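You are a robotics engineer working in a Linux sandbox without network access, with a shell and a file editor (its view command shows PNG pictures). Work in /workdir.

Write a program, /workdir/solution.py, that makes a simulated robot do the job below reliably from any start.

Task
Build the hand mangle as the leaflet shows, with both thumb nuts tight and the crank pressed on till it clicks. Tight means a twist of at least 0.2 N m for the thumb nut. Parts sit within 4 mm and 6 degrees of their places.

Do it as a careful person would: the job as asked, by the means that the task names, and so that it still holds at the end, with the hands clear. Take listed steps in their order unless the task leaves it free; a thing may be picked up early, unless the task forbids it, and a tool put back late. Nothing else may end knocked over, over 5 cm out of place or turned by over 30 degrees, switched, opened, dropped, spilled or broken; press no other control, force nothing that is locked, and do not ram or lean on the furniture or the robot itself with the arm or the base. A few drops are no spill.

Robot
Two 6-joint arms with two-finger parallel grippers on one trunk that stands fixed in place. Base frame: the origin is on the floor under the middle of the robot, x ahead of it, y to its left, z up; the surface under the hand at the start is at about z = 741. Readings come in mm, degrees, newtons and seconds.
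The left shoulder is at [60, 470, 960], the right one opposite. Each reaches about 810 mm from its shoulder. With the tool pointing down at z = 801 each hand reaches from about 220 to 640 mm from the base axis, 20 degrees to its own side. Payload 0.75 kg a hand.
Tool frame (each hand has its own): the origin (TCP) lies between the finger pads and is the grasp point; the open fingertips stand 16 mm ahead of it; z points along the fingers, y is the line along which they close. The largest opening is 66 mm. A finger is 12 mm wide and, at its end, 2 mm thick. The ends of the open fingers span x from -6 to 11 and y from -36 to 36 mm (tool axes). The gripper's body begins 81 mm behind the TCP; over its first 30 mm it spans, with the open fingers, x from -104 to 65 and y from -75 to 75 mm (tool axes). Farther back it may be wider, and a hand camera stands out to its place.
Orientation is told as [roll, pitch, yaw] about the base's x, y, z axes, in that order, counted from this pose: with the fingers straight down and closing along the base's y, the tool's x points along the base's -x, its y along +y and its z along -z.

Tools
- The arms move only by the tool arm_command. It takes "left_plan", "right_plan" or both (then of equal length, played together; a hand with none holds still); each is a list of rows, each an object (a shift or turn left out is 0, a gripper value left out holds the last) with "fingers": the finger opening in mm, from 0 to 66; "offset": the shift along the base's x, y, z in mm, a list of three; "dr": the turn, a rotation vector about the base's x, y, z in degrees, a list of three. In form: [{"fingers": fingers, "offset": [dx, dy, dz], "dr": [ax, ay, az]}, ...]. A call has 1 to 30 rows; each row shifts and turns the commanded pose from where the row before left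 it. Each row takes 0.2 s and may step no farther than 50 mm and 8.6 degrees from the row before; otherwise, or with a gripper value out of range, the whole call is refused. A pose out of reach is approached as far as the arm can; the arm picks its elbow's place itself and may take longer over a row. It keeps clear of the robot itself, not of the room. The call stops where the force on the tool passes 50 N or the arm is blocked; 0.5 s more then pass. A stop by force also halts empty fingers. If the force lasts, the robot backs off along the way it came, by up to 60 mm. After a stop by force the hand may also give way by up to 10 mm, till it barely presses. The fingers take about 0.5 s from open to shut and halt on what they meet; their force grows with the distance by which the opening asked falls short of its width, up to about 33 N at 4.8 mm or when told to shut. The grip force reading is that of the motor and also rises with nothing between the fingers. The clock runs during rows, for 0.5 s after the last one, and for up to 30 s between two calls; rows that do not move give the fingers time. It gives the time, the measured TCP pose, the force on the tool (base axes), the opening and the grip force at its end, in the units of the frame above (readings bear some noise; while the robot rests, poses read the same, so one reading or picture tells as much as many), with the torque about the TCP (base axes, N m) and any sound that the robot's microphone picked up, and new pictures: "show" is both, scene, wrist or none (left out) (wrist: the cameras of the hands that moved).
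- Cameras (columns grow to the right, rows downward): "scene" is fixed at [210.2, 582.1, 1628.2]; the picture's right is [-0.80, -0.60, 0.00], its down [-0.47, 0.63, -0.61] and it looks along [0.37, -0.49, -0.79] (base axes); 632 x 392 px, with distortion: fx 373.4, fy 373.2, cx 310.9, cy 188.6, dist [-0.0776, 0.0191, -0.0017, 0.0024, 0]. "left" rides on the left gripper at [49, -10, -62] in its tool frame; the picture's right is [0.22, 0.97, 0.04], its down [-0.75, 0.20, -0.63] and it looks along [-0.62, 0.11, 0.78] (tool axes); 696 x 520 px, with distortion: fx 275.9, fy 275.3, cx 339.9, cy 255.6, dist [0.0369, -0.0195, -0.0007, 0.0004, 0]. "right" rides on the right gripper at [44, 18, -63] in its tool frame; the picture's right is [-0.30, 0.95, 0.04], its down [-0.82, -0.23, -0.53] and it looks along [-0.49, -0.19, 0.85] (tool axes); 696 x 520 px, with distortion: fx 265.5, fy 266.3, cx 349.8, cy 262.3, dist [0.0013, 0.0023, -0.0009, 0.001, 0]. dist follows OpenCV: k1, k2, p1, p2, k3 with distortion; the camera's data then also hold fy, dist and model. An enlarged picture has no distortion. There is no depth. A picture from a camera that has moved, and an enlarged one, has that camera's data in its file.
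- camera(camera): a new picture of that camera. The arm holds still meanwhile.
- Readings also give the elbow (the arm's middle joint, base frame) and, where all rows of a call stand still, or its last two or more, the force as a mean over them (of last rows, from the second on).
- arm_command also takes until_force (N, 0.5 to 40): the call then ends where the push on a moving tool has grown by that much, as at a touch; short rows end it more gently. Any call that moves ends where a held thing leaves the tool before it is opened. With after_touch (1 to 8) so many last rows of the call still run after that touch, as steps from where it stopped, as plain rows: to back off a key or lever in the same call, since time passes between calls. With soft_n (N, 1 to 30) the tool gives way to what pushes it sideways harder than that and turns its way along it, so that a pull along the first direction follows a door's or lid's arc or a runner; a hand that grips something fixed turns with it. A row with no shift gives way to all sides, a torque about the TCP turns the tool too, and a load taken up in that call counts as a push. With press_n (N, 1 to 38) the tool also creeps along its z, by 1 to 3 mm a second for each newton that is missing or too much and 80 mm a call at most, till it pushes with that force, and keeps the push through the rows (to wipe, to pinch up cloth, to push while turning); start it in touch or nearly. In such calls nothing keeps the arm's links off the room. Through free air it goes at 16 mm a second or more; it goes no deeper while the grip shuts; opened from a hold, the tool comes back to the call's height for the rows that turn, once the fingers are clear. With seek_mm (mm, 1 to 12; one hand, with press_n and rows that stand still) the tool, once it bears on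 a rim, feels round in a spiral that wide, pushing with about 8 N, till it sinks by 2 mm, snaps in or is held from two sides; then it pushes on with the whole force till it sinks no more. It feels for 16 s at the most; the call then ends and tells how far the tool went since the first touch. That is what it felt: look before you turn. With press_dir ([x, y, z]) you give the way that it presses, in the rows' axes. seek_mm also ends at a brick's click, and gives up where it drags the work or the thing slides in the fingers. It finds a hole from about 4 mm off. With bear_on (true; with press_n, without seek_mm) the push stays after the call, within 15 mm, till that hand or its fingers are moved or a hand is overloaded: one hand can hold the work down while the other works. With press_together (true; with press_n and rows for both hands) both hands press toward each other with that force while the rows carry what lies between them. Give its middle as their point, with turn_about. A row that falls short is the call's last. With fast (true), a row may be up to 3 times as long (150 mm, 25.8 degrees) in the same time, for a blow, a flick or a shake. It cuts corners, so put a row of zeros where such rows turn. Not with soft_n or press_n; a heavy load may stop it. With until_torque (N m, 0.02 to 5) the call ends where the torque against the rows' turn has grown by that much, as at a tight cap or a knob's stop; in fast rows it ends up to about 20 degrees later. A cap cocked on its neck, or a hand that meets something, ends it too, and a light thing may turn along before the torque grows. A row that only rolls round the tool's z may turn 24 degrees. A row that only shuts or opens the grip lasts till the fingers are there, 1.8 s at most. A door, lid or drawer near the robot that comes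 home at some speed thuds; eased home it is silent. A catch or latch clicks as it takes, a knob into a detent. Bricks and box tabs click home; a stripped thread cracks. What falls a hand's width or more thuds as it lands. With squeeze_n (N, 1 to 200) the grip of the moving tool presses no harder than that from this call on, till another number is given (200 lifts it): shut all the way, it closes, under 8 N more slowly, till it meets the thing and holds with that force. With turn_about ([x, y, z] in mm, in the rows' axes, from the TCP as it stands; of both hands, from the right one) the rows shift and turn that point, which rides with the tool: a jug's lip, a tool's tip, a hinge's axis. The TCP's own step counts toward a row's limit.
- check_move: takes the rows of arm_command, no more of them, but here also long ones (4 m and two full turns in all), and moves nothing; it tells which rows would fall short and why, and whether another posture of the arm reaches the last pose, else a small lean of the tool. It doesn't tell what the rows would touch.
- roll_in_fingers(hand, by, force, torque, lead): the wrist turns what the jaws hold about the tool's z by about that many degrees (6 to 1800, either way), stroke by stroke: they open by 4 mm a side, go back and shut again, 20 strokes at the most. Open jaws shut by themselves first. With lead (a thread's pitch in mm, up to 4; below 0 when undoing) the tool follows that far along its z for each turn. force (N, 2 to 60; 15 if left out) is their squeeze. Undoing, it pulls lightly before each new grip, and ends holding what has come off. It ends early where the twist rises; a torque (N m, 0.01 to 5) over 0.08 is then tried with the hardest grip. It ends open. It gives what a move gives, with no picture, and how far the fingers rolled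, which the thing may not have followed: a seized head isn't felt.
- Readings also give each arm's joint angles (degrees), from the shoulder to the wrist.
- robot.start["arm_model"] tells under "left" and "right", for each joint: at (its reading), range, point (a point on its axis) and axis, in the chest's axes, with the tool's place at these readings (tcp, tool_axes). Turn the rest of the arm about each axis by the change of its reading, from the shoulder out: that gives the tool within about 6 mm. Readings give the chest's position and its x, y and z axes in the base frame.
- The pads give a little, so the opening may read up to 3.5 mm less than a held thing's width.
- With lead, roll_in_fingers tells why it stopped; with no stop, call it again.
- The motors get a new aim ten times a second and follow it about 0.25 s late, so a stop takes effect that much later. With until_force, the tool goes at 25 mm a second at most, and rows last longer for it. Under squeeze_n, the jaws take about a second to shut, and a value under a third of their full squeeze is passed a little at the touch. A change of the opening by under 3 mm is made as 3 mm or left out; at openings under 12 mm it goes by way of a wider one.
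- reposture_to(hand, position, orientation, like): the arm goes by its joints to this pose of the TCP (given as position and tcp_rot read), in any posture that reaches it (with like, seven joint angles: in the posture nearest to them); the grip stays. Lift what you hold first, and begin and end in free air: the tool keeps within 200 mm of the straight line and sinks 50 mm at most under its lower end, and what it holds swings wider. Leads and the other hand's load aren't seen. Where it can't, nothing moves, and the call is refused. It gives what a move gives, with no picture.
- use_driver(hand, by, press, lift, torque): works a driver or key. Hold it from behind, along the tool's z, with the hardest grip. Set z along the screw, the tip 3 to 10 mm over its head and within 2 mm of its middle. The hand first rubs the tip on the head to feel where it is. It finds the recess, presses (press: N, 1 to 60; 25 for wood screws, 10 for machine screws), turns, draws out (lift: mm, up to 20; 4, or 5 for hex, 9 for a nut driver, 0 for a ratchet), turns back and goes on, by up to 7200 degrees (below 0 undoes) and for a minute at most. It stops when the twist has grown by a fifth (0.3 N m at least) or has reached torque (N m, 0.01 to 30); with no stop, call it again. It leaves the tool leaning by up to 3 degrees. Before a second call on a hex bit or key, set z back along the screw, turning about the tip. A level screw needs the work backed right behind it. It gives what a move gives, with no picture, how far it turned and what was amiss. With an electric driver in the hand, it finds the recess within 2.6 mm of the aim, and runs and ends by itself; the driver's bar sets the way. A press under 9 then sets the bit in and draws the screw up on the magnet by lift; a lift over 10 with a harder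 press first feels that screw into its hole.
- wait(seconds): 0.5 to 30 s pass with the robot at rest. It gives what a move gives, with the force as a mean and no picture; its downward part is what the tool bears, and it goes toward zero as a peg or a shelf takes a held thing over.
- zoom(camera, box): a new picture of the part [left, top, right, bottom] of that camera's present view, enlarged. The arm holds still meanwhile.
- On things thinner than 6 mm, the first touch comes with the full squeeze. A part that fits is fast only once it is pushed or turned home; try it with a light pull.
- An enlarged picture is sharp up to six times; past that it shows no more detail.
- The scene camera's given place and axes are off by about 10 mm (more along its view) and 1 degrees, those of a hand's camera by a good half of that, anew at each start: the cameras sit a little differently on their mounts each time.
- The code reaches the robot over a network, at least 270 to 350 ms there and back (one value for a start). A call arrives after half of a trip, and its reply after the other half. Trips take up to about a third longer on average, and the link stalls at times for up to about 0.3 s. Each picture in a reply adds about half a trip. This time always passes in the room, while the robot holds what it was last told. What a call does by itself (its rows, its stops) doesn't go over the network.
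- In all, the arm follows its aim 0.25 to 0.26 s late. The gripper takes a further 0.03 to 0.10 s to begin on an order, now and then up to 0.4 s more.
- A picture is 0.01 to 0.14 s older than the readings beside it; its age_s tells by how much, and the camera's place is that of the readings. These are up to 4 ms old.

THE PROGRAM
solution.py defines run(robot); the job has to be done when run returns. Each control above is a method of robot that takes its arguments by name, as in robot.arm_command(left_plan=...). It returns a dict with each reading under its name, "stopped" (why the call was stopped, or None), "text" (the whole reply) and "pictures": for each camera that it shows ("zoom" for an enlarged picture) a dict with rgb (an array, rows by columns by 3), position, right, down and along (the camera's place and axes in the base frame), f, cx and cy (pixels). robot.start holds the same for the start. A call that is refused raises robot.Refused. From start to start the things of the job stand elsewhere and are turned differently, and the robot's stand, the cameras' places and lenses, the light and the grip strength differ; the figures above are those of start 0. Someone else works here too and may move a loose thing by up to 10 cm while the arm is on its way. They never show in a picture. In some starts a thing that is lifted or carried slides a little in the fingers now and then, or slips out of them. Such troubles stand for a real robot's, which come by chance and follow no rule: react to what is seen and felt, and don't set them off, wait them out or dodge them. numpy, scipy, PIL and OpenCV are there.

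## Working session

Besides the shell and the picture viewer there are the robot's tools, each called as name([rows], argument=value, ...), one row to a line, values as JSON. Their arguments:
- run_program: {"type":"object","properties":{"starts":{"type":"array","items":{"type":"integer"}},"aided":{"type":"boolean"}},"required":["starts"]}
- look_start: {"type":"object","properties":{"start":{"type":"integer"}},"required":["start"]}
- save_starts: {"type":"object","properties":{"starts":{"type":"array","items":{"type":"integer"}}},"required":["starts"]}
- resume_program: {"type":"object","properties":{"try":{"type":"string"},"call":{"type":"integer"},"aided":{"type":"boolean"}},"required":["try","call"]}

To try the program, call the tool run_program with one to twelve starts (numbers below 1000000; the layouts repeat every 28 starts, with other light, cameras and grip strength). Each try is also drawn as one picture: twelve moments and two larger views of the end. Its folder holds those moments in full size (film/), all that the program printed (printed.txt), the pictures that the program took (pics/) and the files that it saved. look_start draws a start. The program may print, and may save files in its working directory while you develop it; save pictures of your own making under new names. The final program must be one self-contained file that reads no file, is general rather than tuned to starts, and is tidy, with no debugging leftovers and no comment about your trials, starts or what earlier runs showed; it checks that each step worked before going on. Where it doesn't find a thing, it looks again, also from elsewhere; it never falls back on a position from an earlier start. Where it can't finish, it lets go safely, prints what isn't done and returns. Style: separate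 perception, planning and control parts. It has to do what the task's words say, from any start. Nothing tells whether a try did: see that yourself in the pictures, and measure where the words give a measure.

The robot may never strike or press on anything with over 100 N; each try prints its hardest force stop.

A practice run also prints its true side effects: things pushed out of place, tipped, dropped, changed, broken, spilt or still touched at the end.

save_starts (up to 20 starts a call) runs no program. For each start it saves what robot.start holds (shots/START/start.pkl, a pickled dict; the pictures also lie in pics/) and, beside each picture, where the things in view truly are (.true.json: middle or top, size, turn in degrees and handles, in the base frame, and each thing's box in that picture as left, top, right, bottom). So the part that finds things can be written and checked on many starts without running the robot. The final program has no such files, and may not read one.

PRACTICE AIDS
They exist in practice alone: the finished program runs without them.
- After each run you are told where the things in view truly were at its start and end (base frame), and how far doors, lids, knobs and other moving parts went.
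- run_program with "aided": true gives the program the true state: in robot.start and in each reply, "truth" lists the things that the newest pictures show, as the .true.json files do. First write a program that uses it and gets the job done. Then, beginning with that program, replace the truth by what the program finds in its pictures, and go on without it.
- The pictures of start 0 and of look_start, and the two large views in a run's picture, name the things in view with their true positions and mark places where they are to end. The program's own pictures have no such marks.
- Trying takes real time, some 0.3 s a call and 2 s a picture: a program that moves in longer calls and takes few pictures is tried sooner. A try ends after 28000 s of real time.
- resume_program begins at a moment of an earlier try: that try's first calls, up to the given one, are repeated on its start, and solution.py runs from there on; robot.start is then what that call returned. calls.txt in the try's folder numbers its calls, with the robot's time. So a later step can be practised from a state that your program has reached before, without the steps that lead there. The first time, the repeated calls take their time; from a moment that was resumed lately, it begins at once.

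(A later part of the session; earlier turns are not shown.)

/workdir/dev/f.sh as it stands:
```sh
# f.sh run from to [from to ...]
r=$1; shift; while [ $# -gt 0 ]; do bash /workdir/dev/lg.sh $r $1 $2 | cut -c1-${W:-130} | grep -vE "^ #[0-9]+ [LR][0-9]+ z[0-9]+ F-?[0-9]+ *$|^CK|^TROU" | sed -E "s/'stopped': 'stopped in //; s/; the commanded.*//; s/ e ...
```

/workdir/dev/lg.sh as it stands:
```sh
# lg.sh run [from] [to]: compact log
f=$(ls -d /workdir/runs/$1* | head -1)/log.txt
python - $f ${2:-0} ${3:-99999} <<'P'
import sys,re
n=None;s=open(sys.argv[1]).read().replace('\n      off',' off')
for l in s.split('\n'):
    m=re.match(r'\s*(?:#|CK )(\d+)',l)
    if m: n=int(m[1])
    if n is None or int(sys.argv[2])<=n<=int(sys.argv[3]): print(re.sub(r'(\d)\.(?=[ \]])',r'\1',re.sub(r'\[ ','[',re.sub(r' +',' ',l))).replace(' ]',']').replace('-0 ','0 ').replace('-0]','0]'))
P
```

```bash
cd /workdir; cat src/g1_servo.py src/g2_arm.py src/h1_skills.py src/h2_fasten.py | head -c 29000
```

```text
# =============================================================================
# Control: moving the arms
# =============================================================================

class Servo:
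    """Learns how far the soft joints trail their command, and commands them so that they end where they should.

    A joint trails by its sag under the arm's and the load's weight, by its play against the way it last moved, and by
    a rest that holds till it turns back. A Kalman filter tracks these, and the error of the command as it is counted here.
    """

    GIVE = np.array([1.3, 0.44, 0.35, 3.0, 1.2, 3.0]) * DEG
    SCATTER = np.array([0.07, 0.16, 0.16, 0.08, 0.1, 0.08]) * DEG
    REST = np.arange(18, 24)

    def __init__(self, linkage, q):
        self.linkage = linkage
        sag, play = [0, 0.16, 0.16, 0.75, 0.45, 2.0], [0.11, 0.58, 0.42, 0.17, 0.2, 0.16]
        self.state = np.r_[np.zeros(6), sag, play, np.zeros(7)] * DEG
        self.covariance = np.diag((0.25 * self.state) ** 2)
        self.heading = np.zeros(6)
        self.command, self.mass = None, 0.0
        self.restart(q)

    def _terms(self, q):
        """The matrix that turns the state into each joint's lag."""
        own, load = self.linkage.weights(q)
        friction = np.r_[1, 0.5 + 0.115 * abs(own[1] + self.state[-1] * load[1]), 1, 1, 1, 1]
        return np.c_[np.zeros((6, 6)), np.diag(own), -np.diag(friction * self.heading), np.eye(6), self.GIVE * load]

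    def _forget(self, index, doubts):
        self.covariance[index, :] = self.covariance[:, index] = 0
        self.covariance[index, index] = np.square(doubts)

    def _fade(self, keep):
        self.state[self.REST] *= keep
        self.covariance[self.REST] *= keep[:, None]
        self.covariance[:, self.REST] *= keep
        self.covariance[self.REST, self.REST] += (1 - keep ** 2) * self.SCATTER ** 2

    def restart(self, q):
        """Works the commanded pose out anew from a posture, after a call that has changed it by itself."""
        self.command = self.linkage.tool(q - self._terms(q) @ self.state)
        self._forget(np.arange(6), errors(5, 0.8))

    def carry(self, mass):
        self.state[-1] = self.mass = mass
        self._forget([-1], 0.3 * mass)

    @property
    def aim(self):
        """The posture in which the arm would rest in free air."""
        q = self.linkage.joints(self.command)
        return q + self._terms(q + self._terms(q) @ self.state) @ self.state

    def rows(self, postures):
        """The rows of an arm command that lead from the aim through these postures."""
        rows, before = [], self.aim
        for q in postures:
            turned = ((q - before) * self.heading <= 0) & (np.abs(q - before) > 0.06 * DEG)
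            self.heading = np.where(turned, np.sign(q - before), self.heading)
            q = np.where((q - before) * self.heading > 0, q, before)
            self._fade(~turned * np.exp(-norm(q - before) / (25 * DEG)))
            command = self.linkage.tool(q - self._terms(q) @ self.state)
            step = twist_between(self.command, command, self.command[:3, 3])
            pieces = int(max(norm(step[:3]) / 49.5, norm(step[3:]) / (8.5 * DEG))) + 1
            rows += pieces * [{'offset': (step[:3] / pieces).tolist(), 'dr': (step[3:] / pieces / DEG).tolist()}]
            self.covariance[:3, :3] += np.eye(3) * (0.012 + 0.002 * norm(step[:3]))
            self.covariance[3:6, 3:6] += np.eye(3) * (0.03 * DEG) ** 2
            self.command, before = command, q
        return rows

    def learn(self, q):
        """Takes in the posture at which a move through free air has ended; an odd one counts for less, but casts doubt on the command."""
        to_joints = np.linalg.solve(self.linkage.jacobian(q, self.command[:3, 3]),
                                    block_diag(np.eye(3), self.command[:3, :3]))
        terms = np.c_[to_joints, self._terms(q)[:, 6:]]
        noise = to_joints * errors(0.33, 0.12)
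        spread = terms @ self.covariance @ terms.T + noise @ noise.T
        surprise = wrap(q - self.aim)
        oddness = max(1, surprise @ np.linalg.solve(spread, surprise) / 20)
        spread *= oddness ** 2
        gain = np.linalg.solve(spread, terms @ self.covariance).T
        self.state += gain @ surprise
        self.covariance -= gain @ spread @ gain.T
        self.command = shift(*self.state[:3]) @ self.command @ pose(rotation=rotation_matrix(self.state[3:6]))
        self.state[:6] = 0
        if oddness > 2:
            self.covariance[:6, :6] += np.diag(errors(3, 1) ** 2)
class Arm:
    """Moves one hand, and keeps the scene told of it."""

    ROWS = 30

    def __init__(self, robot, scene, hand, pair):
        self.robot, self.scene, self.hand, self.pair = robot, scene, hand, pair
        self.reading = hand.joints.reading
        self.servo = Servo(hand.linkage, self.reading)
        self.home = leaning(280, np.sign(hand.linkage.shoulder[1]) * 500, 1100, 0, 0)
        self.reply = self.shot = None
        self.clicked = self.shut = False

    @property
    def other(self):
        return next(arm for arm in self.pair if arm is not self)

    def take_in(self, reply):
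        hand = self.hand
        self.reply, self.reading = reply, hand.linkage.joints(tool_reading(reply, hand.name))
        hand.opening = reply[hand.name + '_gripper_width']
        hand.follow(self.reading)
        if reply['stopped']:
            self.servo.restart(self.reading)

    def command(self, plans, **until):
        """Plays plans; returns True if they were ended early, which is a trouble unless a condition for it is given."""
        try:
            reply = self.robot.arm_command(**plans, **until)
        except self.robot.Refused as refusal:
            for arm in self.pair:
                arm.servo.restart(arm.reading)
            raise Trouble(f'a move is refused: {refusal}') from refusal
        for arm in self.pair:
            arm.take_in(reply)
        self.clicked |= any(sound in str(reply.get('heard')) for sound in ('snap', 'click'))
        if reply['stopped'] and (not until or 'limit' in reply['stopped']):
            raise Lost(reply['stopped'])
        if self.hand.emptied:
            raise Lost(f'the {self.hand.held.kind.name} has slipped out of the fingers')
        return bool(reply['stopped'])

    def send(self, rows, **until):
        return any(self.command({self.hand.name + '_plan': rows[first:first + self.ROWS]}, **until) for first in range(0, len(rows), self.ROWS))

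    @property
    def aim(self):
        """The pose in which the tool would rest in free air."""
        return self.hand.tool_at(self.servo.aim)

    def line(self, tools, pace):
        """Postures that lead straight from pose to pose, by about pace mm each, as far as the arm reaches."""
        path = [self.aim]
        for tool in tools:
            start = path[-1]
            twist = twist_between(start, tool, start[:3, 3])
            count = int(max(norm(twist[:3]), 150 * norm(twist[3:])) / pace) + 1
            path += [blend(start, tool, (step + 1) / count) for step in range(count)]
        postures = self.hand.posture(np.array(path))
        slack = Linkage.slack(postures)
        for first in np.flatnonzero(slack < min(slack[0] - 0.1, -0.1))[:1]:
            postures[first:] = postures[first - 1]
        return postures[1:]

    def about_tool(self, moves):
        """The postures for poses given against the aim; a mere roll leaves all joints but the last at rest."""
        linkage, offsets = self.hand.linkage, self.hand.joints.offsets
        return linkage.joints(linkage.tool(self.servo.aim + offsets) @ moves) - offsets

    def follow(self, postures):
        """Goes through these postures; with a load too heavy for the shoulder to lift, the hand tilts a little instead."""
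        linkage, q, postures = self.hand.linkage, self.servo.aim, np.array(postures)
        if linkage.burden(q, self.servo.mass) > 0.95:
            axes, _, tool = linkage.chain(q)
            tilt = np.linalg.solve(linkage.jacobian(q, tool[:3, 3]), np.r_[0, 0, 0, axes[1]])
            lowest = np.maximum.accumulate(np.maximum(postures[:, 1], q[1]))
            postures += np.outer(lowest - postures[:, 1], tilt / tilt[1])
        self.send(self.servo.rows(postures))

    def push(self, *tools, pace=7):
        """Aims at these poses in turn, though the hand may be in touch with something."""
        self.follow(self.line(tools, pace))

    def glide(self, *tools, pace=15):
        """Goes straight through free air."""
        self.push(*tools, pace=pace)
        self.servo.learn(self.reading)

    def run_up(self, tool, onward):
        """Comes to a pose with each joint already moving as it will onward, so that its play is taken up."""
        *postures, last = self.line([shift(*-4 * onward) @ tool], 8)
        end = self.hand.posture(tool)
        back = last - 0.35 * DEG * np.sign(end - last)
        self.follow([*postures, back, *np.linspace(back, end, 4)])
        self.servo.learn(self.reading)

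    def travel(self, tool, short_by=0):
        """Goes to a pose by a free route, or till it is within some distance of it."""
        route = plan_route(self.scene, self.hand, self.servo.aim, self.hand.posture(tool))
        far = np.flatnonzero(norm((self.hand.tool_at(route) - tool)[:, :3, 3], axis=1) >= short_by)
        if len(far):
            self.send(self.servo.rows(route[:far[-1] + 1]))
            self.servo.learn(self.reading)

    def park(self):
        if norm((self.hand.tool.pose - self.home)[:3, 3]) > 30:
            self.travel(self.home)

    def relax(self):
        """Stops pressing on whatever the hand touches."""
        self.send(self.servo.rows([self.reading]))

    def press(self, tool, point, way, force):
        """Presses one way with a point of the tool, harder and harder, up to a force or a click.

        Each soft joint is aimed as far beyond the tool's pose as its share of the load asks, so that the tool doesn't twist.
        """
        q = self.hand.posture(tool)
        give = Servo.GIVE * (way @ self.hand.linkage.jacobian(q, point)[:3]) / 1000
        for load in np.arange(4, force, 3):
            if self.clicked or -way @ self.reply[self.hand.name + '_ft_force'] > force:
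                break
            self.follow(np.linspace(self.servo.aim, q + load * give, 5)[1:])

    def fingers(self, opening):
        self.shut, self.clicked = not opening, False
        if abs(opening - self.hand.opening) > 2:
            self.send([{'fingers': opening}])

    def snap(self):
        name = self.hand.name
        self.shot = Shot(self.hand, self.robot.camera(camera=name)['pictures'][name])
        self.reading = self.shot.reading
        self.hand.follow(self.reading)
        return self.shot

    def look(self, *wanted):
        """Takes a picture into the scene, and makes sure that these things are where they should be."""
        for thing in self.scene.observe(self.snap(), *wanted):
            raise Lost(f"the {self.hand.name} camera doesn't show the {thing.kind.name} in its place")
# =============================================================================
# Control: taking and putting parts
# =============================================================================

PRESS = 4.0
BRACE = 24.0
SNAP = 36.0


def close_in(arm, thing, carry, tolerance):
    """Brings the open fingers round a thing, looking at it on the way; returns False if it lies otherwise than planned for."""
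    hand, planned = arm.hand, carry.tool(thing.pose)
    arm.scene.unsettle(thing, 0.15)
    for back in (30, 0):
        arm.look(thing)
        change = twist_between(planned, carry.tool(thing.pose), planned[:3, 3])
        if max(norm(change[:3]) / 8, norm(change[3:]) / (6 * DEG)) > tolerance:
            return False
        if back:
            arm.glide(carry.tool(thing.pose) @ shift(z=-back))
    tool = carry.tool(thing.pose)
    on_floor = Room(arm.scene).clearance(hand, tool[None], hand.bulk())[1][0] < 1.5
    arm.push(shift(z=-2.0 * on_floor) @ tool)
    if norm((hand.tool.pose - tool)[:3, 3]) > 5 + 2 * on_floor:
        raise Trouble(f'the fingers are held up on their way round the {thing.kind.name}')
    return True


def reach_for(arm, thing, carry, tolerance=1.0):
    """Goes to a thing and closes in on it; where that doesn't work out, the hand draws back again."""
    standoff, there = carry.tool(thing.pose) @ shift(z=-STANDOFF), False
    arm.fingers(carry.source.opening(carry.pinch))
    arm.travel(standoff)
    try:
        there = close_in(arm, thing, carry, tolerance)
    finally:
        if not there:
            arm.push(standoff, pace=15)
    return there


def grip(arm, thing, carry):
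    """Shuts the fingers, and makes sure that they stop at the thing's width; tilted fingers may stop earlier."""
    arm.fingers(0)
    width = arm.hand.opening
    if not max(carry.pinch.width - 5, 1) < width < carry.pinch.width + 2 + 20 * abs(carry.source.skew[1]):
        let_go(arm, carry.source.opening(carry.pinch))
        thing.missed = True
        raise Lost(f'the fingers close to {width:.0f} mm on the {thing.kind.name}')


def let_go(arm, opening, retreat=STANDOFF - 15):
    arm.fingers(opening)
    arm.servo.carry(0)
    arm.glide(arm.aim @ shift(z=-20), arm.aim @ shift(z=-retreat), pace=12)


def draw_up(arm, height):
    """Lifts a part off its guide in short steps, steering back onto the line so that it doesn't jam; returns whether it comes.

    A post in a holder is first turned square to that, and is given up before it takes the board along.
    A part that has been tried before may come more slowly.
    """
    thing, start, board = arm.hand.held, arm.hand.tool.pose, arm.scene.the(RIGHT_BOARD)
    foot, patience, trim, rise = thing.pose[:3, 3], min(1 + len(thing.failed_grips), 3), np.zeros(2), 0.0
    in_holder = thing.kind is POST and any(solid.distance(foot + 10 * Z) < 0 for solid in board.solids)
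    if in_holder:
        start = turn(Z, wrap(yaw_of(board.pose) - yaw_of(thing.pose), np.pi / 2), foot) @ start
        arm.push(start)
    for _ in range(int(height / 5) * patience):
        aim = min(rise + 12, height + 4)
        arm.push(shift(*trim, aim) @ start)
        *aside, rise = thing.pose[:3, 3] - foot
        trim = np.clip(trim - 0.7 * np.array(aside), -7, 7)
        if rise > height - 7:
            return True
        if in_holder and rise < 20 and aim - rise > 3.5 + 2.5 * patience:
            break
    arm.push(start)
    return False


def pick(arm, thing, carry):
    """Takes a part up; a roller that lies too far out for the shoulder is first drawn nearer."""
    if not reach_for(arm, thing, carry):
        return
    grip(arm, thing, carry)
    arm.scene.grasp(arm.hand, thing, carry.grip, carry.pinch)
    overload = arm.hand.linkage.burden(arm.reading, thing.kind.mass) - 0.92
    if overload > 0.015:
        axle, tool = thing.pose[:3, :3] @ thing.kind.axle * (1, 1, 0), arm.hand.tool.pose
        inward = axle * np.sign(axle @ (arm.hand.linkage.shoulder - tool[:3, 3]))
        arm.push(shift(z=6) @ tool, shift(*6 * Z + 600 * overload * inward) @ tool)
    arm.servo.carry(thing.kind.mass)
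    if thing.lift < 20:
        arm.glide(shift(z=thing.lift + HEADROOM) @ arm.hand.tool.pose, pace=9)
    elif not draw_up(arm, thing.lift + HEADROOM):
        arm.scene.release(arm.hand, carry.source.pose)
        raise Trouble(f'the {thing.kind.name} sticks')
    arm.look(thing)
    thing.lift = 15


def hand_over(giver, taker, thing, give, take):
    """Passes a held part from hand to hand in the air."""
    giver.travel(give.goal @ inverse(thing.local))
    giver.look(thing)
    take = replace(take, grip=inverse(give.goal) @ take.source.pose @ take.grip, source=replace(take.source, pose=give.goal))
    if reach_for(taker, thing, take, 2.5):
        grip(taker, thing, take)
        giver.hand.held = None
        taker.scene.grasp(taker.hand, thing, take.grip, take.pinch)
        taker.servo.carry(thing.kind.mass)
        let_go(giver, give.stop.opening(give.pinch))
        taker.look(thing)


class Track:
    """The line along which a held part goes to its goal, as the newest estimate has it."""

    def __init__(self, scene, thing, carry):
        self.scene, self.thing, self.seat = scene, thing, carry.stop.seat
        self.anchor = scene.the(BASE) if self.seat else scene.top
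        self.goal = inverse(self.anchor.pose) @ carry.goal
        self.length = norm(carry.stop.way)
        self.spare = (self.seat.spare if self.seat else 2.7) + carry.pinch.blur
        self.up = unit(carry.stop.way @ self.anchor.pose[:3, :3])
        entry = thing.kind.shape.placed(shift(*carry.stop.way) @ carry.goal)
        self.mates, self.guides = np.zeros((0, 3)), []
        for other in scene.things:
            if self.seat and other.kind is (self.seat.guide or BASE) and not other.loose:
                near = np.min([solid.distance(other.skin) for solid in entry], 0) < 12
                self.mates = np.r_[self.mates, other.skin[near]]
                if other.seat and near.any():
                    self.guides.append((other, other.kind.shape.skin[near].mean(0)))
        self.grip, self.least_margin = inverse(thing.local), min(self.margin(), 0) - 2

    def part(self, height):
        """The part's pose at a height over its goal; at the entry it follows the guides, which stand a little loose."""
        offsets = [apply(guide.local, point) - apply(guide.kind.alike(guide.seat.place, guide.local), point) for guide, point in self.guides]
        offset = np.mean(offsets or [np.zeros(3)], 0) * np.clip(height / self.length, 0, 1)
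        return self.anchor.pose @ shift(*offset + (height - offset @ self.up) * self.up) @ self.goal

    def tool(self, height):
        return self.part(height) @ inverse(self.thing.local)

    @property
    def onward(self):
        return -self.anchor.pose[:3, :3] @ self.up

    def height(self):
        return (apply(inverse(self.anchor.pose), self.thing.middle) - apply(self.goal, self.thing.kind.shape.middle)) @ self.up

    def margin(self):
        """How far the hand keeps from things along the line, and the arm from its limits."""
        hand, tools = self.thing.holder, np.array([self.tool(height) for height in np.linspace(0, self.length + HEADROOM, 4)])
        gaps = Room(self.scene, self.thing).clearance(hand, tools, hand.gripper.balls(hand.opening))
        return min(np.min(gaps), 10 * Linkage.slack(hand.posture(tools)).min() - 2)

    def watch(self, arm, *others):
        """Looks at the part, and makes sure that it can still be brought home as it sits in the fingers."""
        arm.look(self.thing, *others)
        slip = self.thing.local @ self.grip
        if max(norm(slip[:3, 3]), norm(rotation_vector(slip)) / DEG) > 12 and not self.arrived() and self.margin() < self.least_margin:
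            raise Trouble(f'the {self.thing.kind.name} has moved in the fingers')

    def arrived(self, grace=0.0):
        if not self.seat:
            return self.height() < self.spare + grace
        gaps = apply(self.part(0) - self.thing.pose, self.thing.kind.shape.vertices) @ self.onward
        return self.thing.fast or (max(self.height(), gaps.max() - 1.5) < self.spare + grace and norm(self.offset()) < 6)

    def rest(self):
        """The pose in which the part comes to rest when it is let go at the end of the line."""
        if not self.seat:
            return self.part(0)
        place, kind = self.anchor.pose @ self.seat.place, self.thing.kind
        if kind is CRANK:
            return pose(place[:3, 3], self.part(0)[:3, :3])
        return self.thing.pose if kind is NUT else kind.alike(place, self.thing.pose)

    def offset(self):
        """The shift that would bring the part's middle onto the line."""
        return apply(self.part(self.height()), self.thing.kind.shape.middle) - self.thing.middle

    def miss(self):
        """How far the part is beside the line, at its farthest point."""
        return norm(apply(self.thing.pose - self.part(self.height()), self.thing.kind.shape.vertices), axis=1).max()


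def bring_over(arm, track):
    """Brings a held part over its entry, with a look at the base and one at the entry on the way."""
    scene, thing, height = arm.scene, track.thing, track.length + HEADROOM
    site = [scene.the(BASE)] if track.seat else []
    if track.seat:
        scene.sway()
        arm.travel(track.tool(height), short_by=120)
        track.watch(arm, *site)
        if thing.kind not in ROLLERS:
            arm.travel(plan_vantage(scene, arm.shot, track.tool(height), track.mates))
            track.watch(arm, *site)
    arm.travel(track.tool(height))
    track.watch(arm, *site)


def line_up(arm, track, height):
    """Brings a held part onto its line at some height."""
    for _ in range(3):
        arm.run_up(track.tool(height), track.onward)
        track.watch(arm)
        if track.miss() < 0.9 + track.thing.kind.shape.radius / 100:
            break


def descend(arm, track):
    """Lowers a held part in short steps till it is held up."""
    top = track.height()
    while True:
        before = track.height()
        aim = max(before - min(11 + 0.4 * (top - before), 20), -PRESS) if track.seat else -PRESS
        arm.push(track.tool(aim))
        if aim == -PRESS or before - track.height() < 0.55 * (before - aim):
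            return


def rub(arm, track):
    """Slides a part that is held up round wider and wider circles, pressing lightly; returns whether it sinks.

    A level push makes the soft arm drift aside, which is made up for.
    """
    kind, height, (u, v) = track.thing.kind, track.height(), across(track.onward)
    centre = 0.5 * track.offset() * (kind is CRANK)
    circle = [np.cos(angle) * u + np.sin(angle) * v for angle in np.linspace(0, 2 * np.pi, 13)] + [0 * u]
    for radius in (2.5, 4.5, 6.5, 8.5)[:4 if kind in (BAR, CRANK) else 2]:
        arm.push(*(shift(*centre + radius * point) @ track.tool(height - PRESS) for point in circle), pace=9)
        track.watch(arm)
        if track.arrived() or track.height() < height - 2:
            return True
    return False


def lower(arm, track):
    """Lowers a held part into its seat; where it is held up, rubs it about, or else lifts it and lines it up anew."""
    height = track.length
    for _ in range(3):
        line_up(arm, track, height + 4)
        for _ in range(4):
            descend(arm, track)
            track.watch(arm)
            if track.arrived():
                return
            if not rub(arm, track):
                break
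        height = min(track.height() + 3, track.length)


def bed_in(arm, track):
    """Lays a roller on its bearings and lets it sink into their grooves; if a collar rides up, slides it toward the low end."""
    descend(arm, track)
    arm.servo.carry(0)
    for overshoot in (0, 8, 12, 16):
        axle = track.thing.pose[:3, 0]
        slope = axle @ track.onward
        way = axle * np.sign(slope) if abs(slope) > 0.9 * DEG else unit(track.offset())
        arm.push(shift(*overshoot * way) @ track.tool(-PRESS), pace=3)
        arm.relax()
        arm.fingers(arm.hand.pinch.width + 5)
        arm.fingers(0)
        arm.scene.unsettle(track.thing, 0.5)
        arm.look(track.thing)
        if track.arrived():
            break


@contextmanager
def held_down(arm):
    """Has a hand bear on the base meanwhile, down and against the push on the crank, so that it doesn't slide."""
    base, hold = arm.scene.the(BASE), plan_brace(arm.scene, arm.hand)
    arm.fingers(0)
    arm.travel(base.pose @ hold @ shift(z=-STANDOFF))
    arm.look(base)
    tool = base.pose @ hold
    try:
        arm.push(tool @ shift(z=-20), tool)
        arm.press(tool, apply(tool, (PAD_MIDDLE, 0, FINGERTIP)), unit(0.3 * base.pose[:3, 0] - Z), BRACE)
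        arm.scene.unsettle(base, 0.2)
        yield
    finally:
        arm.relax()
        let_go(arm, 13)
        arm.scene.unsettle(base, 0.3)
        arm.look(base)


def press_on(arm, track):
    """Slips the crank onto its axle and pushes till it clicks; then draws the roller back to the middle of its end play."""
    crank = track.thing
    with held_down(arm.other):
        arm.look(crank, arm.scene.the(BASE))
        lower(arm, track)
        if track.arrived(2):
            arm.press(track.tool(-PRESS), crank.pose[:3, 3], track.onward, SNAP)
        arm.relax()
        if not arm.clicked:
            raise Trouble("the crank doesn't click on")
        crank.fast, pushed = True, track.height()
        for lead in range(3, 24, 2):
            if track.height() < pushed + 2.5:
                arm.push(track.tool(pushed + lead))
        arm.relax()


def leave(arm, track, opening):
    """Lets go of a held part at the end of its line, and draws back out of the way in which a crank may swing."""
    arm.scene.release(arm.hand, track.rest(), track.seat)
    arm.relax()
    let_go(arm, *((opening + 6, 110) if track.thing.fast else (opening,)))


def check_seat(arm, thing):
    """Looks at a part that has been put in its seat, from elsewhere too if in doubt; one that doesn't sit right counts as loose."""
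    seen = not arm.scene.observe(arm.snap(), thing)
    for view in plan_views(arm.scene, arm.hand, thing, 170, 2 * (not seen or thing.misfit > 1)):
        arm.travel(view)
        arm.scene.unsettle(thing, 0.3)
        seen |= not arm.scene.observe(arm.snap(), thing)
    thing.missed = not seen
    if thing.missed:
        raise Lost(f"the {thing.kind.name} doesn't show in its place")
    if thing.misfit > 1.3:
        thing.seat = None
        raise Trouble(f"the {thing.kind.name} doesn't sit in its place")


def put(arm, thing, carry):
    """Brings a held part to its seat or to a place on the table; if it doesn't go in, it is drawn out again."""
    track = Track(arm.scene, thing, carry)
    bring_over(arm, track)
    try:
        ({LONG_ROLLER: bed_in, SHORT_ROLLER: bed_in, CRANK: press_on}.get(thing.kind, lower) if track.seat else descend)(arm, track)
        if not track.arrived(0.8):
            raise (Trouble if track.seat else Lost)(f"the {thing.kind.name} doesn't go into its place")
    except Trouble:
        if not arm.hand.emptied and not thing.fast:
            way = track.offset() - (track.length + HEADROOM - track.height()) * track.onward
            arm.push(shift(*way) @ arm.hand.tool.pose, pace=10)
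            raise
    leave(arm, track, carry.stop.opening(carry.pinch))
    if track.seat and not thing.fast:
        check_seat(arm, thing)
    else:
        arm.look(thing)


def lay_aside(arm):
    """Puts the held part down on the table by feel alone."""
    carry = plan_aside(arm.scene, arm.hand.held)
    track = Track(arm.scene, arm.hand.held, carry)
    arm.travel(track.tool(track.length + HEADROOM))
    descend(arm, track)
    leave(arm, track, carry.stop.opening(carry.pinch))


def drag(arm, thing, hold, way):
    """Slides a part over the table by pressing on its top with the shut fingertips."""
    arm.fingers(0)
    arm.travel(thing.pose @ hold @ shift(z=-STANDOFF))
    arm.look(thing)
    tool = thing.pose @ hold
    arm.glide(shift(z=15) @ tool)
    arm.push(shift(z=-7) @ tool, shift(*way - 7 * Z) @ tool)
    thing.local = inverse(thing.parent.pose) @ shift(*(arm.hand.tool.pose - tool)[:2, 3]) @ thing.pose
    arm.scene.unsettle(thing, 1)
    arm.glide(shift(*way + 40 * Z) @ tool)
    arm.fingers(WIDEST)
    arm.look(thing)


def slide_base(arms, scene, goal):
    """Slides the base over the table with both hands."""
    base = scene.the(BASE)
    carries = plan_base_grips(scene, goal)
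    for arm, carry in zip(arms, carries):
        if not reach_for(arm, base, carry):
            raise Trouble('the base has been moved')
        grip(arm, base, carry)
    holds = [inverse(base.pose) @ arm.hand.tool.pose for arm in arms]
    aim = base.pose
    for _ in range(5):
        lag = twist_between(base.pose, goal, base.pose[:3, 3])
        if norm(lag[:3]) < 5 and abs(lag[5]) < 3 * DEG:
            break
        aim = moved(aim, lag, aim[:3, 3])
        if norm((aim - goal)[:3, 3]) > 50:
            break
        push_together(arms, [aim @ hold for hold in holds])
        left, right = (arm.hand.tool.pose[:3, 3] for arm in arms)
        was_left, was_right = ((base.pose @ hold)[:3, 3] for hold in holds)
        change = np.r_[(left + right - was_left - was_right)[:2] / 2, 0, 0, 0, np.cross(unit(was_right - was_left), unit(right - left))[2]]
        base.local = inverse(scene.top.pose) @ moved(base.pose, change, (was_left + was_right) / 2)
    scene.unsettle(base, 0.5)
    push_together(arms, [arm.hand.tool.pose for arm in arms])
    for arm, carry in zip(arms, carries):
        let_go(arm, carry.stop.opening(carry.pinch))
        arm.look(base)


def push_together(arms, tools):
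    """Moves both hands to their poses in one call."""
    count = min(int(max(norm((tool - arm.aim)[:3, 3]) for arm, tool in zip(arms, tools)) / 7) + 2, Arm.ROW
```

```bash
cd /workdir; cat src/g1_servo.py src/g2_arm.py src/h1_skills.py src/h2_fasten.py | tail -c +29001
```

```text
S)
    plans = {arm.hand.name + '_plan': arm.servo.rows(arm.line([blend(arm.aim, tool, (step + 1) / count) for step in range(count)], 45))
             for arm, tool in zip(arms, tools)}
    arms[0].command(plans)
# =============================================================================
# Control: fastening
# =============================================================================

TIGHT = 0.3


def bears_twist(arm, nut):
    """Turns the held nut on by small steps, and tells whether it then stands against the wanted twist."""
    for _ in range(4):
        if arm.hand.opening < 20:
            break
        arm.send(arm.servo.rows(arm.about_tool([turn(-arm.aim[2, :3], 3 * DEG, apply(inverse(arm.aim), nut.middle))])), until_torque=2 * TIGHT)
        if arm.hand.opening > 20 and arm.reply[arm.hand.name + '_torque'][2] >= TIGHT:
            return True
    return False


def turn_once(arm, nut, stroke):
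    """Gives a nut one stroke; returns True if it has got tight, and else goes back for the next."""
    scene, hand = arm.scene, arm.hand
    scene.sway()
    scene.estimate.loosen({nut: 1}, nut.middle, freedom(nut.middle, (0, 0, 2)))
    arm.look(nut, scene.the(BASE))
    start = shift(*nut.middle) @ stroke[0]
    if norm((hand.tool.pose - start)[:3, 3]) > 3:
        arm.glide(shift(z=18) @ start)
        arm.glide(start, pace=7)
    postures = arm.about_tool(inverse(stroke[0]) @ shift(z=-0.7) @ stroke)
    arm.fingers(0)
    if abs(hand.opening - NUT.pinches[0].width) < 3 and arm.send(arm.servo.rows(postures[1:]), until_torque=TIGHT) and bears_twist(arm, nut):
        return True
    arm.fingers(45)
    arm.follow(postures[norm(postures - arm.reading, axis=1).argmin()::-1])
    return False


def screw_down(arm, nut, stroke):
    """Turns a nut stroke by stroke till it is tight."""
    scene, hand = arm.scene, arm.hand
    arm.fingers(WIDEST)
    scene.sway()
    arm.travel(shift(*nut.middle) @ stroke[0], short_by=50)
    arm.look(nut)
    arm.travel(shift(*nut.middle) @ stroke[0])
    try:
        for _ in range(500 // len(stroke)):
            nut.fast = nut.fast or turn_once(arm, nut, stroke)
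    finally:
        arm.fingers(45)
        arm.park()
    if not nut.fast:
        raise Trouble("a thumb nut doesn't get tight")


def swing(arm, crank, carry, angle):
    """Turns the fitted crank about its axle by this angle."""
    start = swing_of(crank)
    if not reach_for(arm, crank, carry):
        return
    grip(arm, crank, carry)
    hold = inverse(crank.pose) @ arm.hand.tool.pose
    arm.push(*(crank.pose @ turn(X, step) @ hold for step in np.linspace(0, angle + wrap(start - swing_of(crank)), 12)))
    arm.relax()
    before, after = (apply(T, (PAD_MIDDLE, 0, FINGERTIP - carry.pinch.depth))[1:] for T in (hold, inverse(crank.pose) @ arm.hand.tool.pose))
    crank.local = crank.local @ turn(X, np.arctan2(*before) - np.arctan2(*after))
    arm.scene.unsettle(crank, 0.5)
    let_go(arm, carry.stop.opening(carry.pinch))
    arm.look(crank)
```

```bash
cd /workdir/dev; W=170 bash f.sh 055_start34 905 960; tail -5 ../runs/055_start34/printed.txt; ls ../runs/055_start34 | head -5
```

```text
 #905 R3 z959 F2 off 0.1,-0.3,0.1
 #906 R1 z959 F0 w27.4 
 #907 R28 z965 F0 {'until_torque': 0.3} 
 #908 R1 z962 F3 w45.4 
 #910 base 66>65/293 | nut 50>55/193 d1.3,0.1 | short 53/22 | bar 73/444 | red 66/69 | black 74/159 | washer 70/82 | spring 83/43
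 #911 R1 z960 F-1 w27.5 
 #912 R28 z964 F-2 {'until_torque': 0.3} 
 #913 R1 z964 F1 w45.6 
 #915 base 66/294 | nut 55/189 d1.2,0.1 | short 63/107 | bar 75/447 | red 81/55 | black 71/138 | washer 70/76 | spring 86/39
 #916 R1 z960 F0 w27.0 
 #917 R28 z960 F4 {'until_torque': 0.3} 
 #918 R1 z960 F-3 w45.1 
 #920 base 66>67/294 | nut 58/193 d2.2,0.3 | short 65/28 | bar 74/438 | red 64/145 d0.5,1.1 | black 70/150 d0.3,0.7 | washer 69/64 d0.9,0.2 | spring 81/45
 #921 R1 z958 F-1 w27.9 
 #922 R28 z960 F-1 {'until_torque': 0.3} 
 #923 R1 z960 F-2 w44.9 
 #925 base 65>68/290 | nut 56>59/190 d0.8,0.5 | short 64/104 | bar 73/441 | red 63/148 | black 76/121 | washer 67/70 | spring 88/42
 #926 R2 z975 F-4 off -0.4,0.4,-0.2
 #927 R3 z959 F0 off 0.7,-0.5,2.3
 #928 R1 z959 F0 w27.0 
 #929 R28 z960 F-5 {'until_torque': 0.3} 
 #930 R1 z960 F-4 w45.1 
 #932 base 65>71/295 | nut 59/188 d1.6,0.1 | short 66/104 | bar 74/440 | red 62/149 | black 74/134 | washer 69/63 | spring 81/43
 #933 R2 z974 F-3 off 1.6,-0.1,-0.8
 #934 R3 z957 F2 off -0.3,-0.3,0.0
 #935 R1 z957 F-1 w27.5 
 #936 R28 z958 F-1 {'until_torque': 0.3} {row 22 (right hand): the torque grew by the amount asked
 #937 R1 z956 F7 {'until_torque': 0.6} 
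 #938 R1 z956 F7 {'until_torque': 0.6} 
 #939 R1 z951 F4 w45.4 
 #940 R14 z1000 F-3 {row 6 (right hand): the force on the tool passed its limit at 50 N (the readings are from after the stop)
 #942 R1 z1089 F3 w66.0 

T 979 the right camera doesn't show the thumb nut in its place tighten>screw_down>look
T 1032 the right camera doesn't show the thumb nut in its place tighten>screw_down>look
T 1086 the right camera doesn't show the thumb nut in its place tighten>screw_down>look
[]
calls 1290 time 2614.1 cpu 297 MB 345
calls.pkl
calls.txt
ck_0000.pkl
ck_0036.pkl
ck_0075.pkl
```

```bash
cd /workdir; cat src/f1_plan.py src/f3_route.py
```

```text
# =============================================================================
# Planning: clearance and grips
# =============================================================================

STANDOFF = 75.0
HEADROOM = 18.0


class Room:
    """What hands and carried parts have to keep clear of."""

    FAR = 25.0

    def __init__(self, scene, *without, extra=()):
        self.level = scene.level
        self.boards = [thing.solids[0] for thing in scene.things if thing.kind in BOARDS]
        self.bodies = [*STAND, *scene.bodies(*without), *extra]

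    @classmethod
    def gaps(cls, centres, radii, solids):
        """For each set of balls, its least gap to the solids."""
        sets, count = centres.shape[:2]
        centres, radii = centres.reshape(-1, 3), np.tile(radii, sets)
        order = np.argsort(centres[:, 2] - radii)
        centres, radii = centres[order], radii[order]
        lows, highs = (centres - radii[:, None] - cls.FAR).T.copy(), (centres + radii[:, None] + cls.FAR).T.copy()
        gaps = np.full(sets, cls.FAR)
        for solid in solids:
            low, high = solid.box
            n = np.searchsorted(lows[2], high[2])
            near = np.flatnonzero((lows[0, :n] < high[0]) & (highs[0, :n] > low[0]) & (lows[1, :n] < high[1]) & (highs[1, :n] > low[1]))
            if len(near):
                np.minimum.at(gaps, order[near] // count, solid.distance(centres[near]) - radii[near])
        return gaps

    def clearance(self, hand, tools, balls):
        """For each tool pose, how far the balls on it and the forearm keep from the bodies, and from the floors."""
        centres = (tools[:, :3, :3] @ balls[:, :3].T + tools[:, :3, 3:]).transpose(0, 2, 1)
        joints = hand.linkage.chain(hand.linkage.joints(tools))[1]
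        forearm = joints[:, 3:4] + np.array([[0.15], [0.3], [0.5]]) * (joints[:, 2:3] - joints[:, 3:4])
        centres, radii = np.concatenate([centres, forearm], 1), np.r_[balls[:, 3], 34, 34, 34]
        floors = np.minimum((centres[..., 2] - radii).min(1) - self.level, self.gaps(centres, radii, self.boards))
        return self.gaps(centres, radii, self.bodies), floors


def shortfall(value, wanted, least):
    """A cost that is 0 at the wanted value, 1 at the least one and infinite below that."""
    return np.where(value < least, np.inf, (np.maximum(wanted - value, 0) / (wanted - least)) ** 2)


def lean_of(directions):
    return np.arccos(np.clip(-directions[..., 2], -1, 1))


@lru_cache(maxsize=None)
def family_costs(gripper, kind):
    """What each family of grips costs by itself; infinite where the part is in the hand's way."""
    pinches, grips = kind.grips
    balls = np.array([gripper.balls(pinch.width + 8) for pinch in pinches])
    centres = balls[..., :3] @ grips[:, 0, :3, :3].transpose(0, 2, 1) + grips[:, :1, :3, 3]
    clear = Room.gaps(centres, balls[0, :, 3], kind.shape.solids) > 2
    return np.where(clear, [pinch.cost for pinch in pinches], np.inf)


@dataclass(eq=False)
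class Stop:
    """A pose at which a part is taken or left, and the shift that takes it clear of there.

    play is how much wider than the part the fingers open; skew turns and tilts them against it.
    With a giver, that hand holds the part in the air for the other one, and each keeps to its side of the robot's middle.
    """
    pose: np.ndarray
    way: np.ndarray
    toll: float = 0.0
    seat: Seat = None
    play: float = 14.0
    skew: tuple = (0.0, 0.0)
    giver: Hand = None

    def opening(self, pinch):
        return float(np.clip(pinch.width + self.play, 13, WIDEST))

    def spans(self, pinch):
        """Whether the fingers open wide enough and both meet their faces, askew as they are."""
        yaw, tilt = np.abs(self.skew)
        return pinch.width / np.cos(yaw) + 12 * np.tan(yaw) + 24 * tilt < WIDEST - 9 and pinch.width * np.tan(yaw) + 12 < 2 * pinch.run

    def tools(self, grips):
        tools = self.pose @ grips
        if any(self.skew):
            tips = tools[:, :3] @ (PAD_MIDDLE, 0, FINGERTIP - 4, 1)
            tilts = Rotation.from_rotvec(self.skew[1] * unit(np.cross(Z, tools[:, :3, 1]))).as_matrix()
            tools[:, :3, 3] -= tips
            tools[:, :3] = spins(2, self.skew[0]) @ tilts @ tools[:, :3]
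            tools[:, :3, 3] += tips
        return tools


class Grips:
    """The grips on a part by family and symmetry; those like one that has failed cost more.

    If the part is held, the last family is the present grip, which is judged mildly.
    """

    def __init__(self, scene, thing):
        self.kind, self.hands = thing.kind, list(scene.hands.values())
        self.pinches, self.poses = thing.kind.grips
        self.own = np.array([family_costs(hand.gripper, thing.kind) / 2 for hand in self.hands])
        for grip in thing.failed_grips:
            apart = inverse(grip) @ self.poses
            self.own += 0.6 * ((norm(apart[..., :3, 3], axis=-1) < 12) & (np.trace(apart, axis1=2, axis2=3) > 2 + 2 * np.cos(20 * DEG))).any(1)
        self.holders = np.array([hand.held is thing for hand in self.hands])
        self.grace = np.r_[np.zeros(len(self.pinches)), 1]
        for hand in itertools.compress(self.hands, self.holders):
            self.pinches = [*self.pinches, hand.pinch]
            self.poses = np.r_[self.poses, [np.array(thing.kind.symmetries) @ inverse(thing.local)]]
            self.own = np.c_[self.own, np.where(self.holders, hand.pinch.cost / 2, np.inf)]

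    def present(self):
        costs = np.full((*self.own.shape, self.poses.shape[1]), np.inf)
        costs[self.holders, -1, 0] = 0
        return np.concatenate(costs)

    def costs(self, stop, room=None):
        """What the grips cost at a stop, with a row for each hand and family; without a room only reach counts."""
        return np.concatenate([self._costs(hand, own, stop, room) for hand, own in zip(self.hands, self.own)])

    def _costs(self, hand, own, stop, room):
        costs = np.repeat(own[:, None] * (3 if stop.seat else 1), self.poses.shape[1], 1)
        downward = self.poses[..., :3, :3].transpose(0, 1, 3, 2) @ -stop.pose[2, :3]
        costs[(downward[..., 2] < -0.05) | (np.abs(downward[..., 1]) > (1.1 if stop.seat else 0.5))] = np.inf
        if any(stop.skew):
            costs[[not stop.spans(pinch) for pinch in self.pinches]] = np.inf
        if norm(stop.pose[:3, 3] - hand.linkage.shoulder) > 830 + self.kind.shape.radius:
            costs[:] = np.inf
        lifts = [shift(*(share * stop.way + HEADROOM * unit(stop.way))) for share in (1, 0.6, 0.2)]
        if room and stop.giver:
            room = copy(room)
            room.bodies = [*room.bodies, Solid(corners((0, 0, 0), (1000, -hand.linkage.shoulder[1], 2000)))]

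        def reach(tools, families):
            slack = Linkage.slack(hand.posture(tools))
            good = slack > 0.2
            if good.any():
                others = np.array([lifts[0] @ tools[good], tools[good] @ shift(z=-STANDOFF)])
                slack[good] = np.minimum(slack[good], Linkage.slack(hand.posture(others)).min(0))
            slack += 0.4 * self.grace[families]
            view = lean_of(tools[:, :3, :3] @ unit(-hand.gripper.lens))
            reserve = 1 - hand.linkage.burden(hand.posture(tools), self.kind.mass)
            return (3 * shortfall(slack, 1.7, 0.7) + 6 * shortfall(reserve, 0.12, -0.12)
                    + (lean_of(tools[:, :3, 2]) / (55 * DEG)) ** 2 + (view / (60 * DEG)) ** 4 + bool(stop.seat) * (view / (70 * DEG)) ** 12)

        def crowding(tools, families):
            gaps, openings = np.zeros((2, len(tools))), np.array([stop.opening(self.pinches[family]) for family in families])
            for opening in np.unique(openings):
                alike = tools[openings == opening]
                path = np.concatenate([alike @ shift(z=-back) for back in (0, 20, 45, STANDOFF)] + [lift @ alike for lift in lifts])
                gaps[:, openings == opening] = np.reshape(room.clearance(hand, path, hand.gripper.balls(opening)), (2, -1, len(alike))).min(1)
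            bodies, floors = gaps + 2.5 * self.grace[families]
            return 4 * shortfall(bodies + 3 * bool(stop.seat), 12, 2) + 2 * shortfall(floors, 5, -1)

        for rule in (reach, crowding) if room else (reach,):
            left = np.isfinite(costs)
            if left.any():
                costs[left] += rule(stop.tools(self.poses[left]), np.nonzero(left)[0])
        return costs
# =============================================================================
# Planning: routes through free air
# =============================================================================

def stride(linkage, postures):
    """The length of each step between postures, in mm, with turns counted at the rate that the arm allows."""
    tools = linkage.tool(np.asarray(postures))
    cosine = ((tools[1:, :3, :3] * tools[:-1, :3, :3]).sum((1, 2)) - 1) / 2
    return np.maximum(norm(np.diff(tools[:, :3, 3], axis=0), axis=1), np.arccos(np.clip(cosine, -1, 1)) * 50 / (8.6 * DEG))


def joint_line(a, b, hump=0.0):
    """Postures from a to b, with the shoulder raised by the hump half way."""
    shares = np.linspace(0, 1, int((np.abs(b - a) @ (600, 500, 400, 250, 250, 200) + 600 * hump) / 35) + 2)[:, None]
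    return a + shares * (b - a) - hump * np.sin(np.pi * shares) * np.eye(6)[1]


def plan_route(scene, hand, start, end):
    """Postures that lead from one to another well clear of things, one for each row of a command."""
    unseen = [] if scene.things else [Solid(corners((200, -800, 0), (1000, 800, scene.level + 220)))]
    room, balls = Room(scene, hand.held, extra=scene.other(hand).solids + unseen), hand.bulk()
    heavy = bool(hand.held) and hand.held.kind in ROLLERS

    def gaps(postures):
        return np.minimum(*room.clearance(hand, hand.tool_at(postures), balls))

    least = min(5.0, gaps(np.array([start, end])).min() - 1.5)
    stiffest = min(0.2, Linkage.slack(np.array([start, end])).min() - 0.05)

    def cost(postures):
        if Linkage.slack(postures).min() < stiffest:
            return np.inf
        risk = 1 + 40 * shortfall(gaps(postures), Room.FAR, least)
        overload = np.interp(hand.linkage.burden(postures[1:], hand.held.kind.mass), (0.92, 0.94, 0.96), (0, 0.02, 0.5)) if heavy else 0
        hoisting = np.sum(overload * np.maximum(-np.diff(postures[:, 1]), 0))
        return (stride(hand.linkage, postures) + 1e-6) @ np.maximum(risk[1:], risk[:-1]) + 1e5 * hoisting

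    def exits(q):
        tool = hand.tool_at(q)
        inward = unit((hand.linkage.shoulder - tool[:3, 3]) * (1, 1, 0))
        ways = [q[None]] + [joint_line(q, q - angle * DEG * np.eye(6)[1]) for angle in (10, 20, 35)]
        slants = [unit(steepness * Z - X) for steepness in (0, 1, 4) if heavy]
        for way, length in itertools.product((Z, -tool[:3, 2], unit(Z + inward), inward, *slants), (20, 50, 120, 200)[not heavy:]):
            ways.append(hand.posture(np.array([shift(*way * step) @ tool for step in np.linspace(0, length, length // 20 + 1)])))
        return [(price, way) for price, way in zip(map(cost, ways), ways) if np.isfinite(price)]

    options = []
    for (out_cost, out), (in_cost, into), hump in itertools.product(exits(start), exits(end), np.array([0, 12, 25, 40]) * DEG):
        between = joint_line(out[-1], into[-1], hump)
        options.append((out_cost + in_cost + stride(hand.linkage, between).sum(), out_cost + in_cost, out, between, into))
    best, route = np.inf, None
    for bound, ends, out, between, into in sorted(options, key=lambda option: option[0]):
        if bound > best - 100:
            break
        total = ends + cost(between)
        if total < best:
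            best, route = total, np.r_[out, between, into[::-1]]
    if route is None:
        raise Trouble(f'the {hand.name} arm finds no free route')
    pace = np.clip(2 * gaps(route), 16, 45)
    times = stride(hand.linkage, route) / np.minimum(pace[1:], pace[:-1])
    ticks = np.r_[0, np.cumsum(np.maximum(times, np.abs(np.diff(route[:, 2])) / (0.14 * (route[1:, 2] - 10 * DEG))))]
    rows = np.linspace(0, ticks[-1], int(ticks[-1]) + 2)[1:]
    return np.transpose([np.interp(rows, ticks, angles) for angles in route.T])


def plan_vantage(scene, shot, tool, points):
    """A pose near this one from which the camera sees the points past the held part, as this picture shows that."""
    hand = shot.hand
    steps = np.array([(far * np.cos(angle), far * np.sin(angle), up)
                      for far, angle, up in itertools.product((25, 45, 70), np.arange(12) * np.pi / 6, (0, 30))])
    tools = np.array([shift(*step) @ tool for step in steps])
    then = hand.tool_at(shot.reading)
    held = hand.held.kind.shape.placed(then @ hand.held.local)
    seen = [shot.shows(apply(then @ inverse(T), points), held).mean() for T in tools]
    gaps = np.minimum(*Room(scene, hand.held).clearance(hand, tools, hand.bulk()))
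    costs = norm(steps, axis=1) / 300 - seen + shortfall(gaps, 15, 7) + shortfall(Linkage.slack(hand.posture(tools)), 1.5, 0.8)
    return tools[costs.argmin()] if np.isfinite(costs.min()) else tool


def plan_views(scene, hand, thing, distance, count):
    """Poses from which a hand's camera sees a thing from some distance, from sides as different as can be."""
    if not count:
        return []
    tools = np.array([leaning(0, 0, 0, *angles) for angles in itertools.product(range(0, 360, 30), (10, 35, 60), range(0, 360, 45))])
    rays = (tools @ hand.camera.local)[:, :3, :3] @ unit((0, -0.3, 1))
    eyes = thing.middle - distance * rays
    tools[:, :3, 3] = eyes - (tools @ hand.camera.local)[:, :3, 3]
    good = (Linkage.slack(hand.posture(tools)) > 0.6) & (lean_of(rays) < 55 * DEG)
    if good.any():
        good[good] = np.minimum(*Room(scene, hand.held).clearance(hand, tools[good], hand.bulk())) > 20
    screens, points = scene.bodies(thing), apply(thing.pose, thing.kind.shape.core)
    merits = np.array([1 - np.any([solid.hides(points, eye, -1) for solid in screens], 0).mean() for eye in eyes[good]])
    views, taken = [], [unit(thing.middle - hand.camera.pose[:3, 3])]
    for _ in range(min(count, good.sum())):
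        best = (merits - (rays[good] @ np.transpose(taken)).max(1)).argmax()
        views.append(tools[good][best])
        taken.append(rays[good][best])
    return views
```

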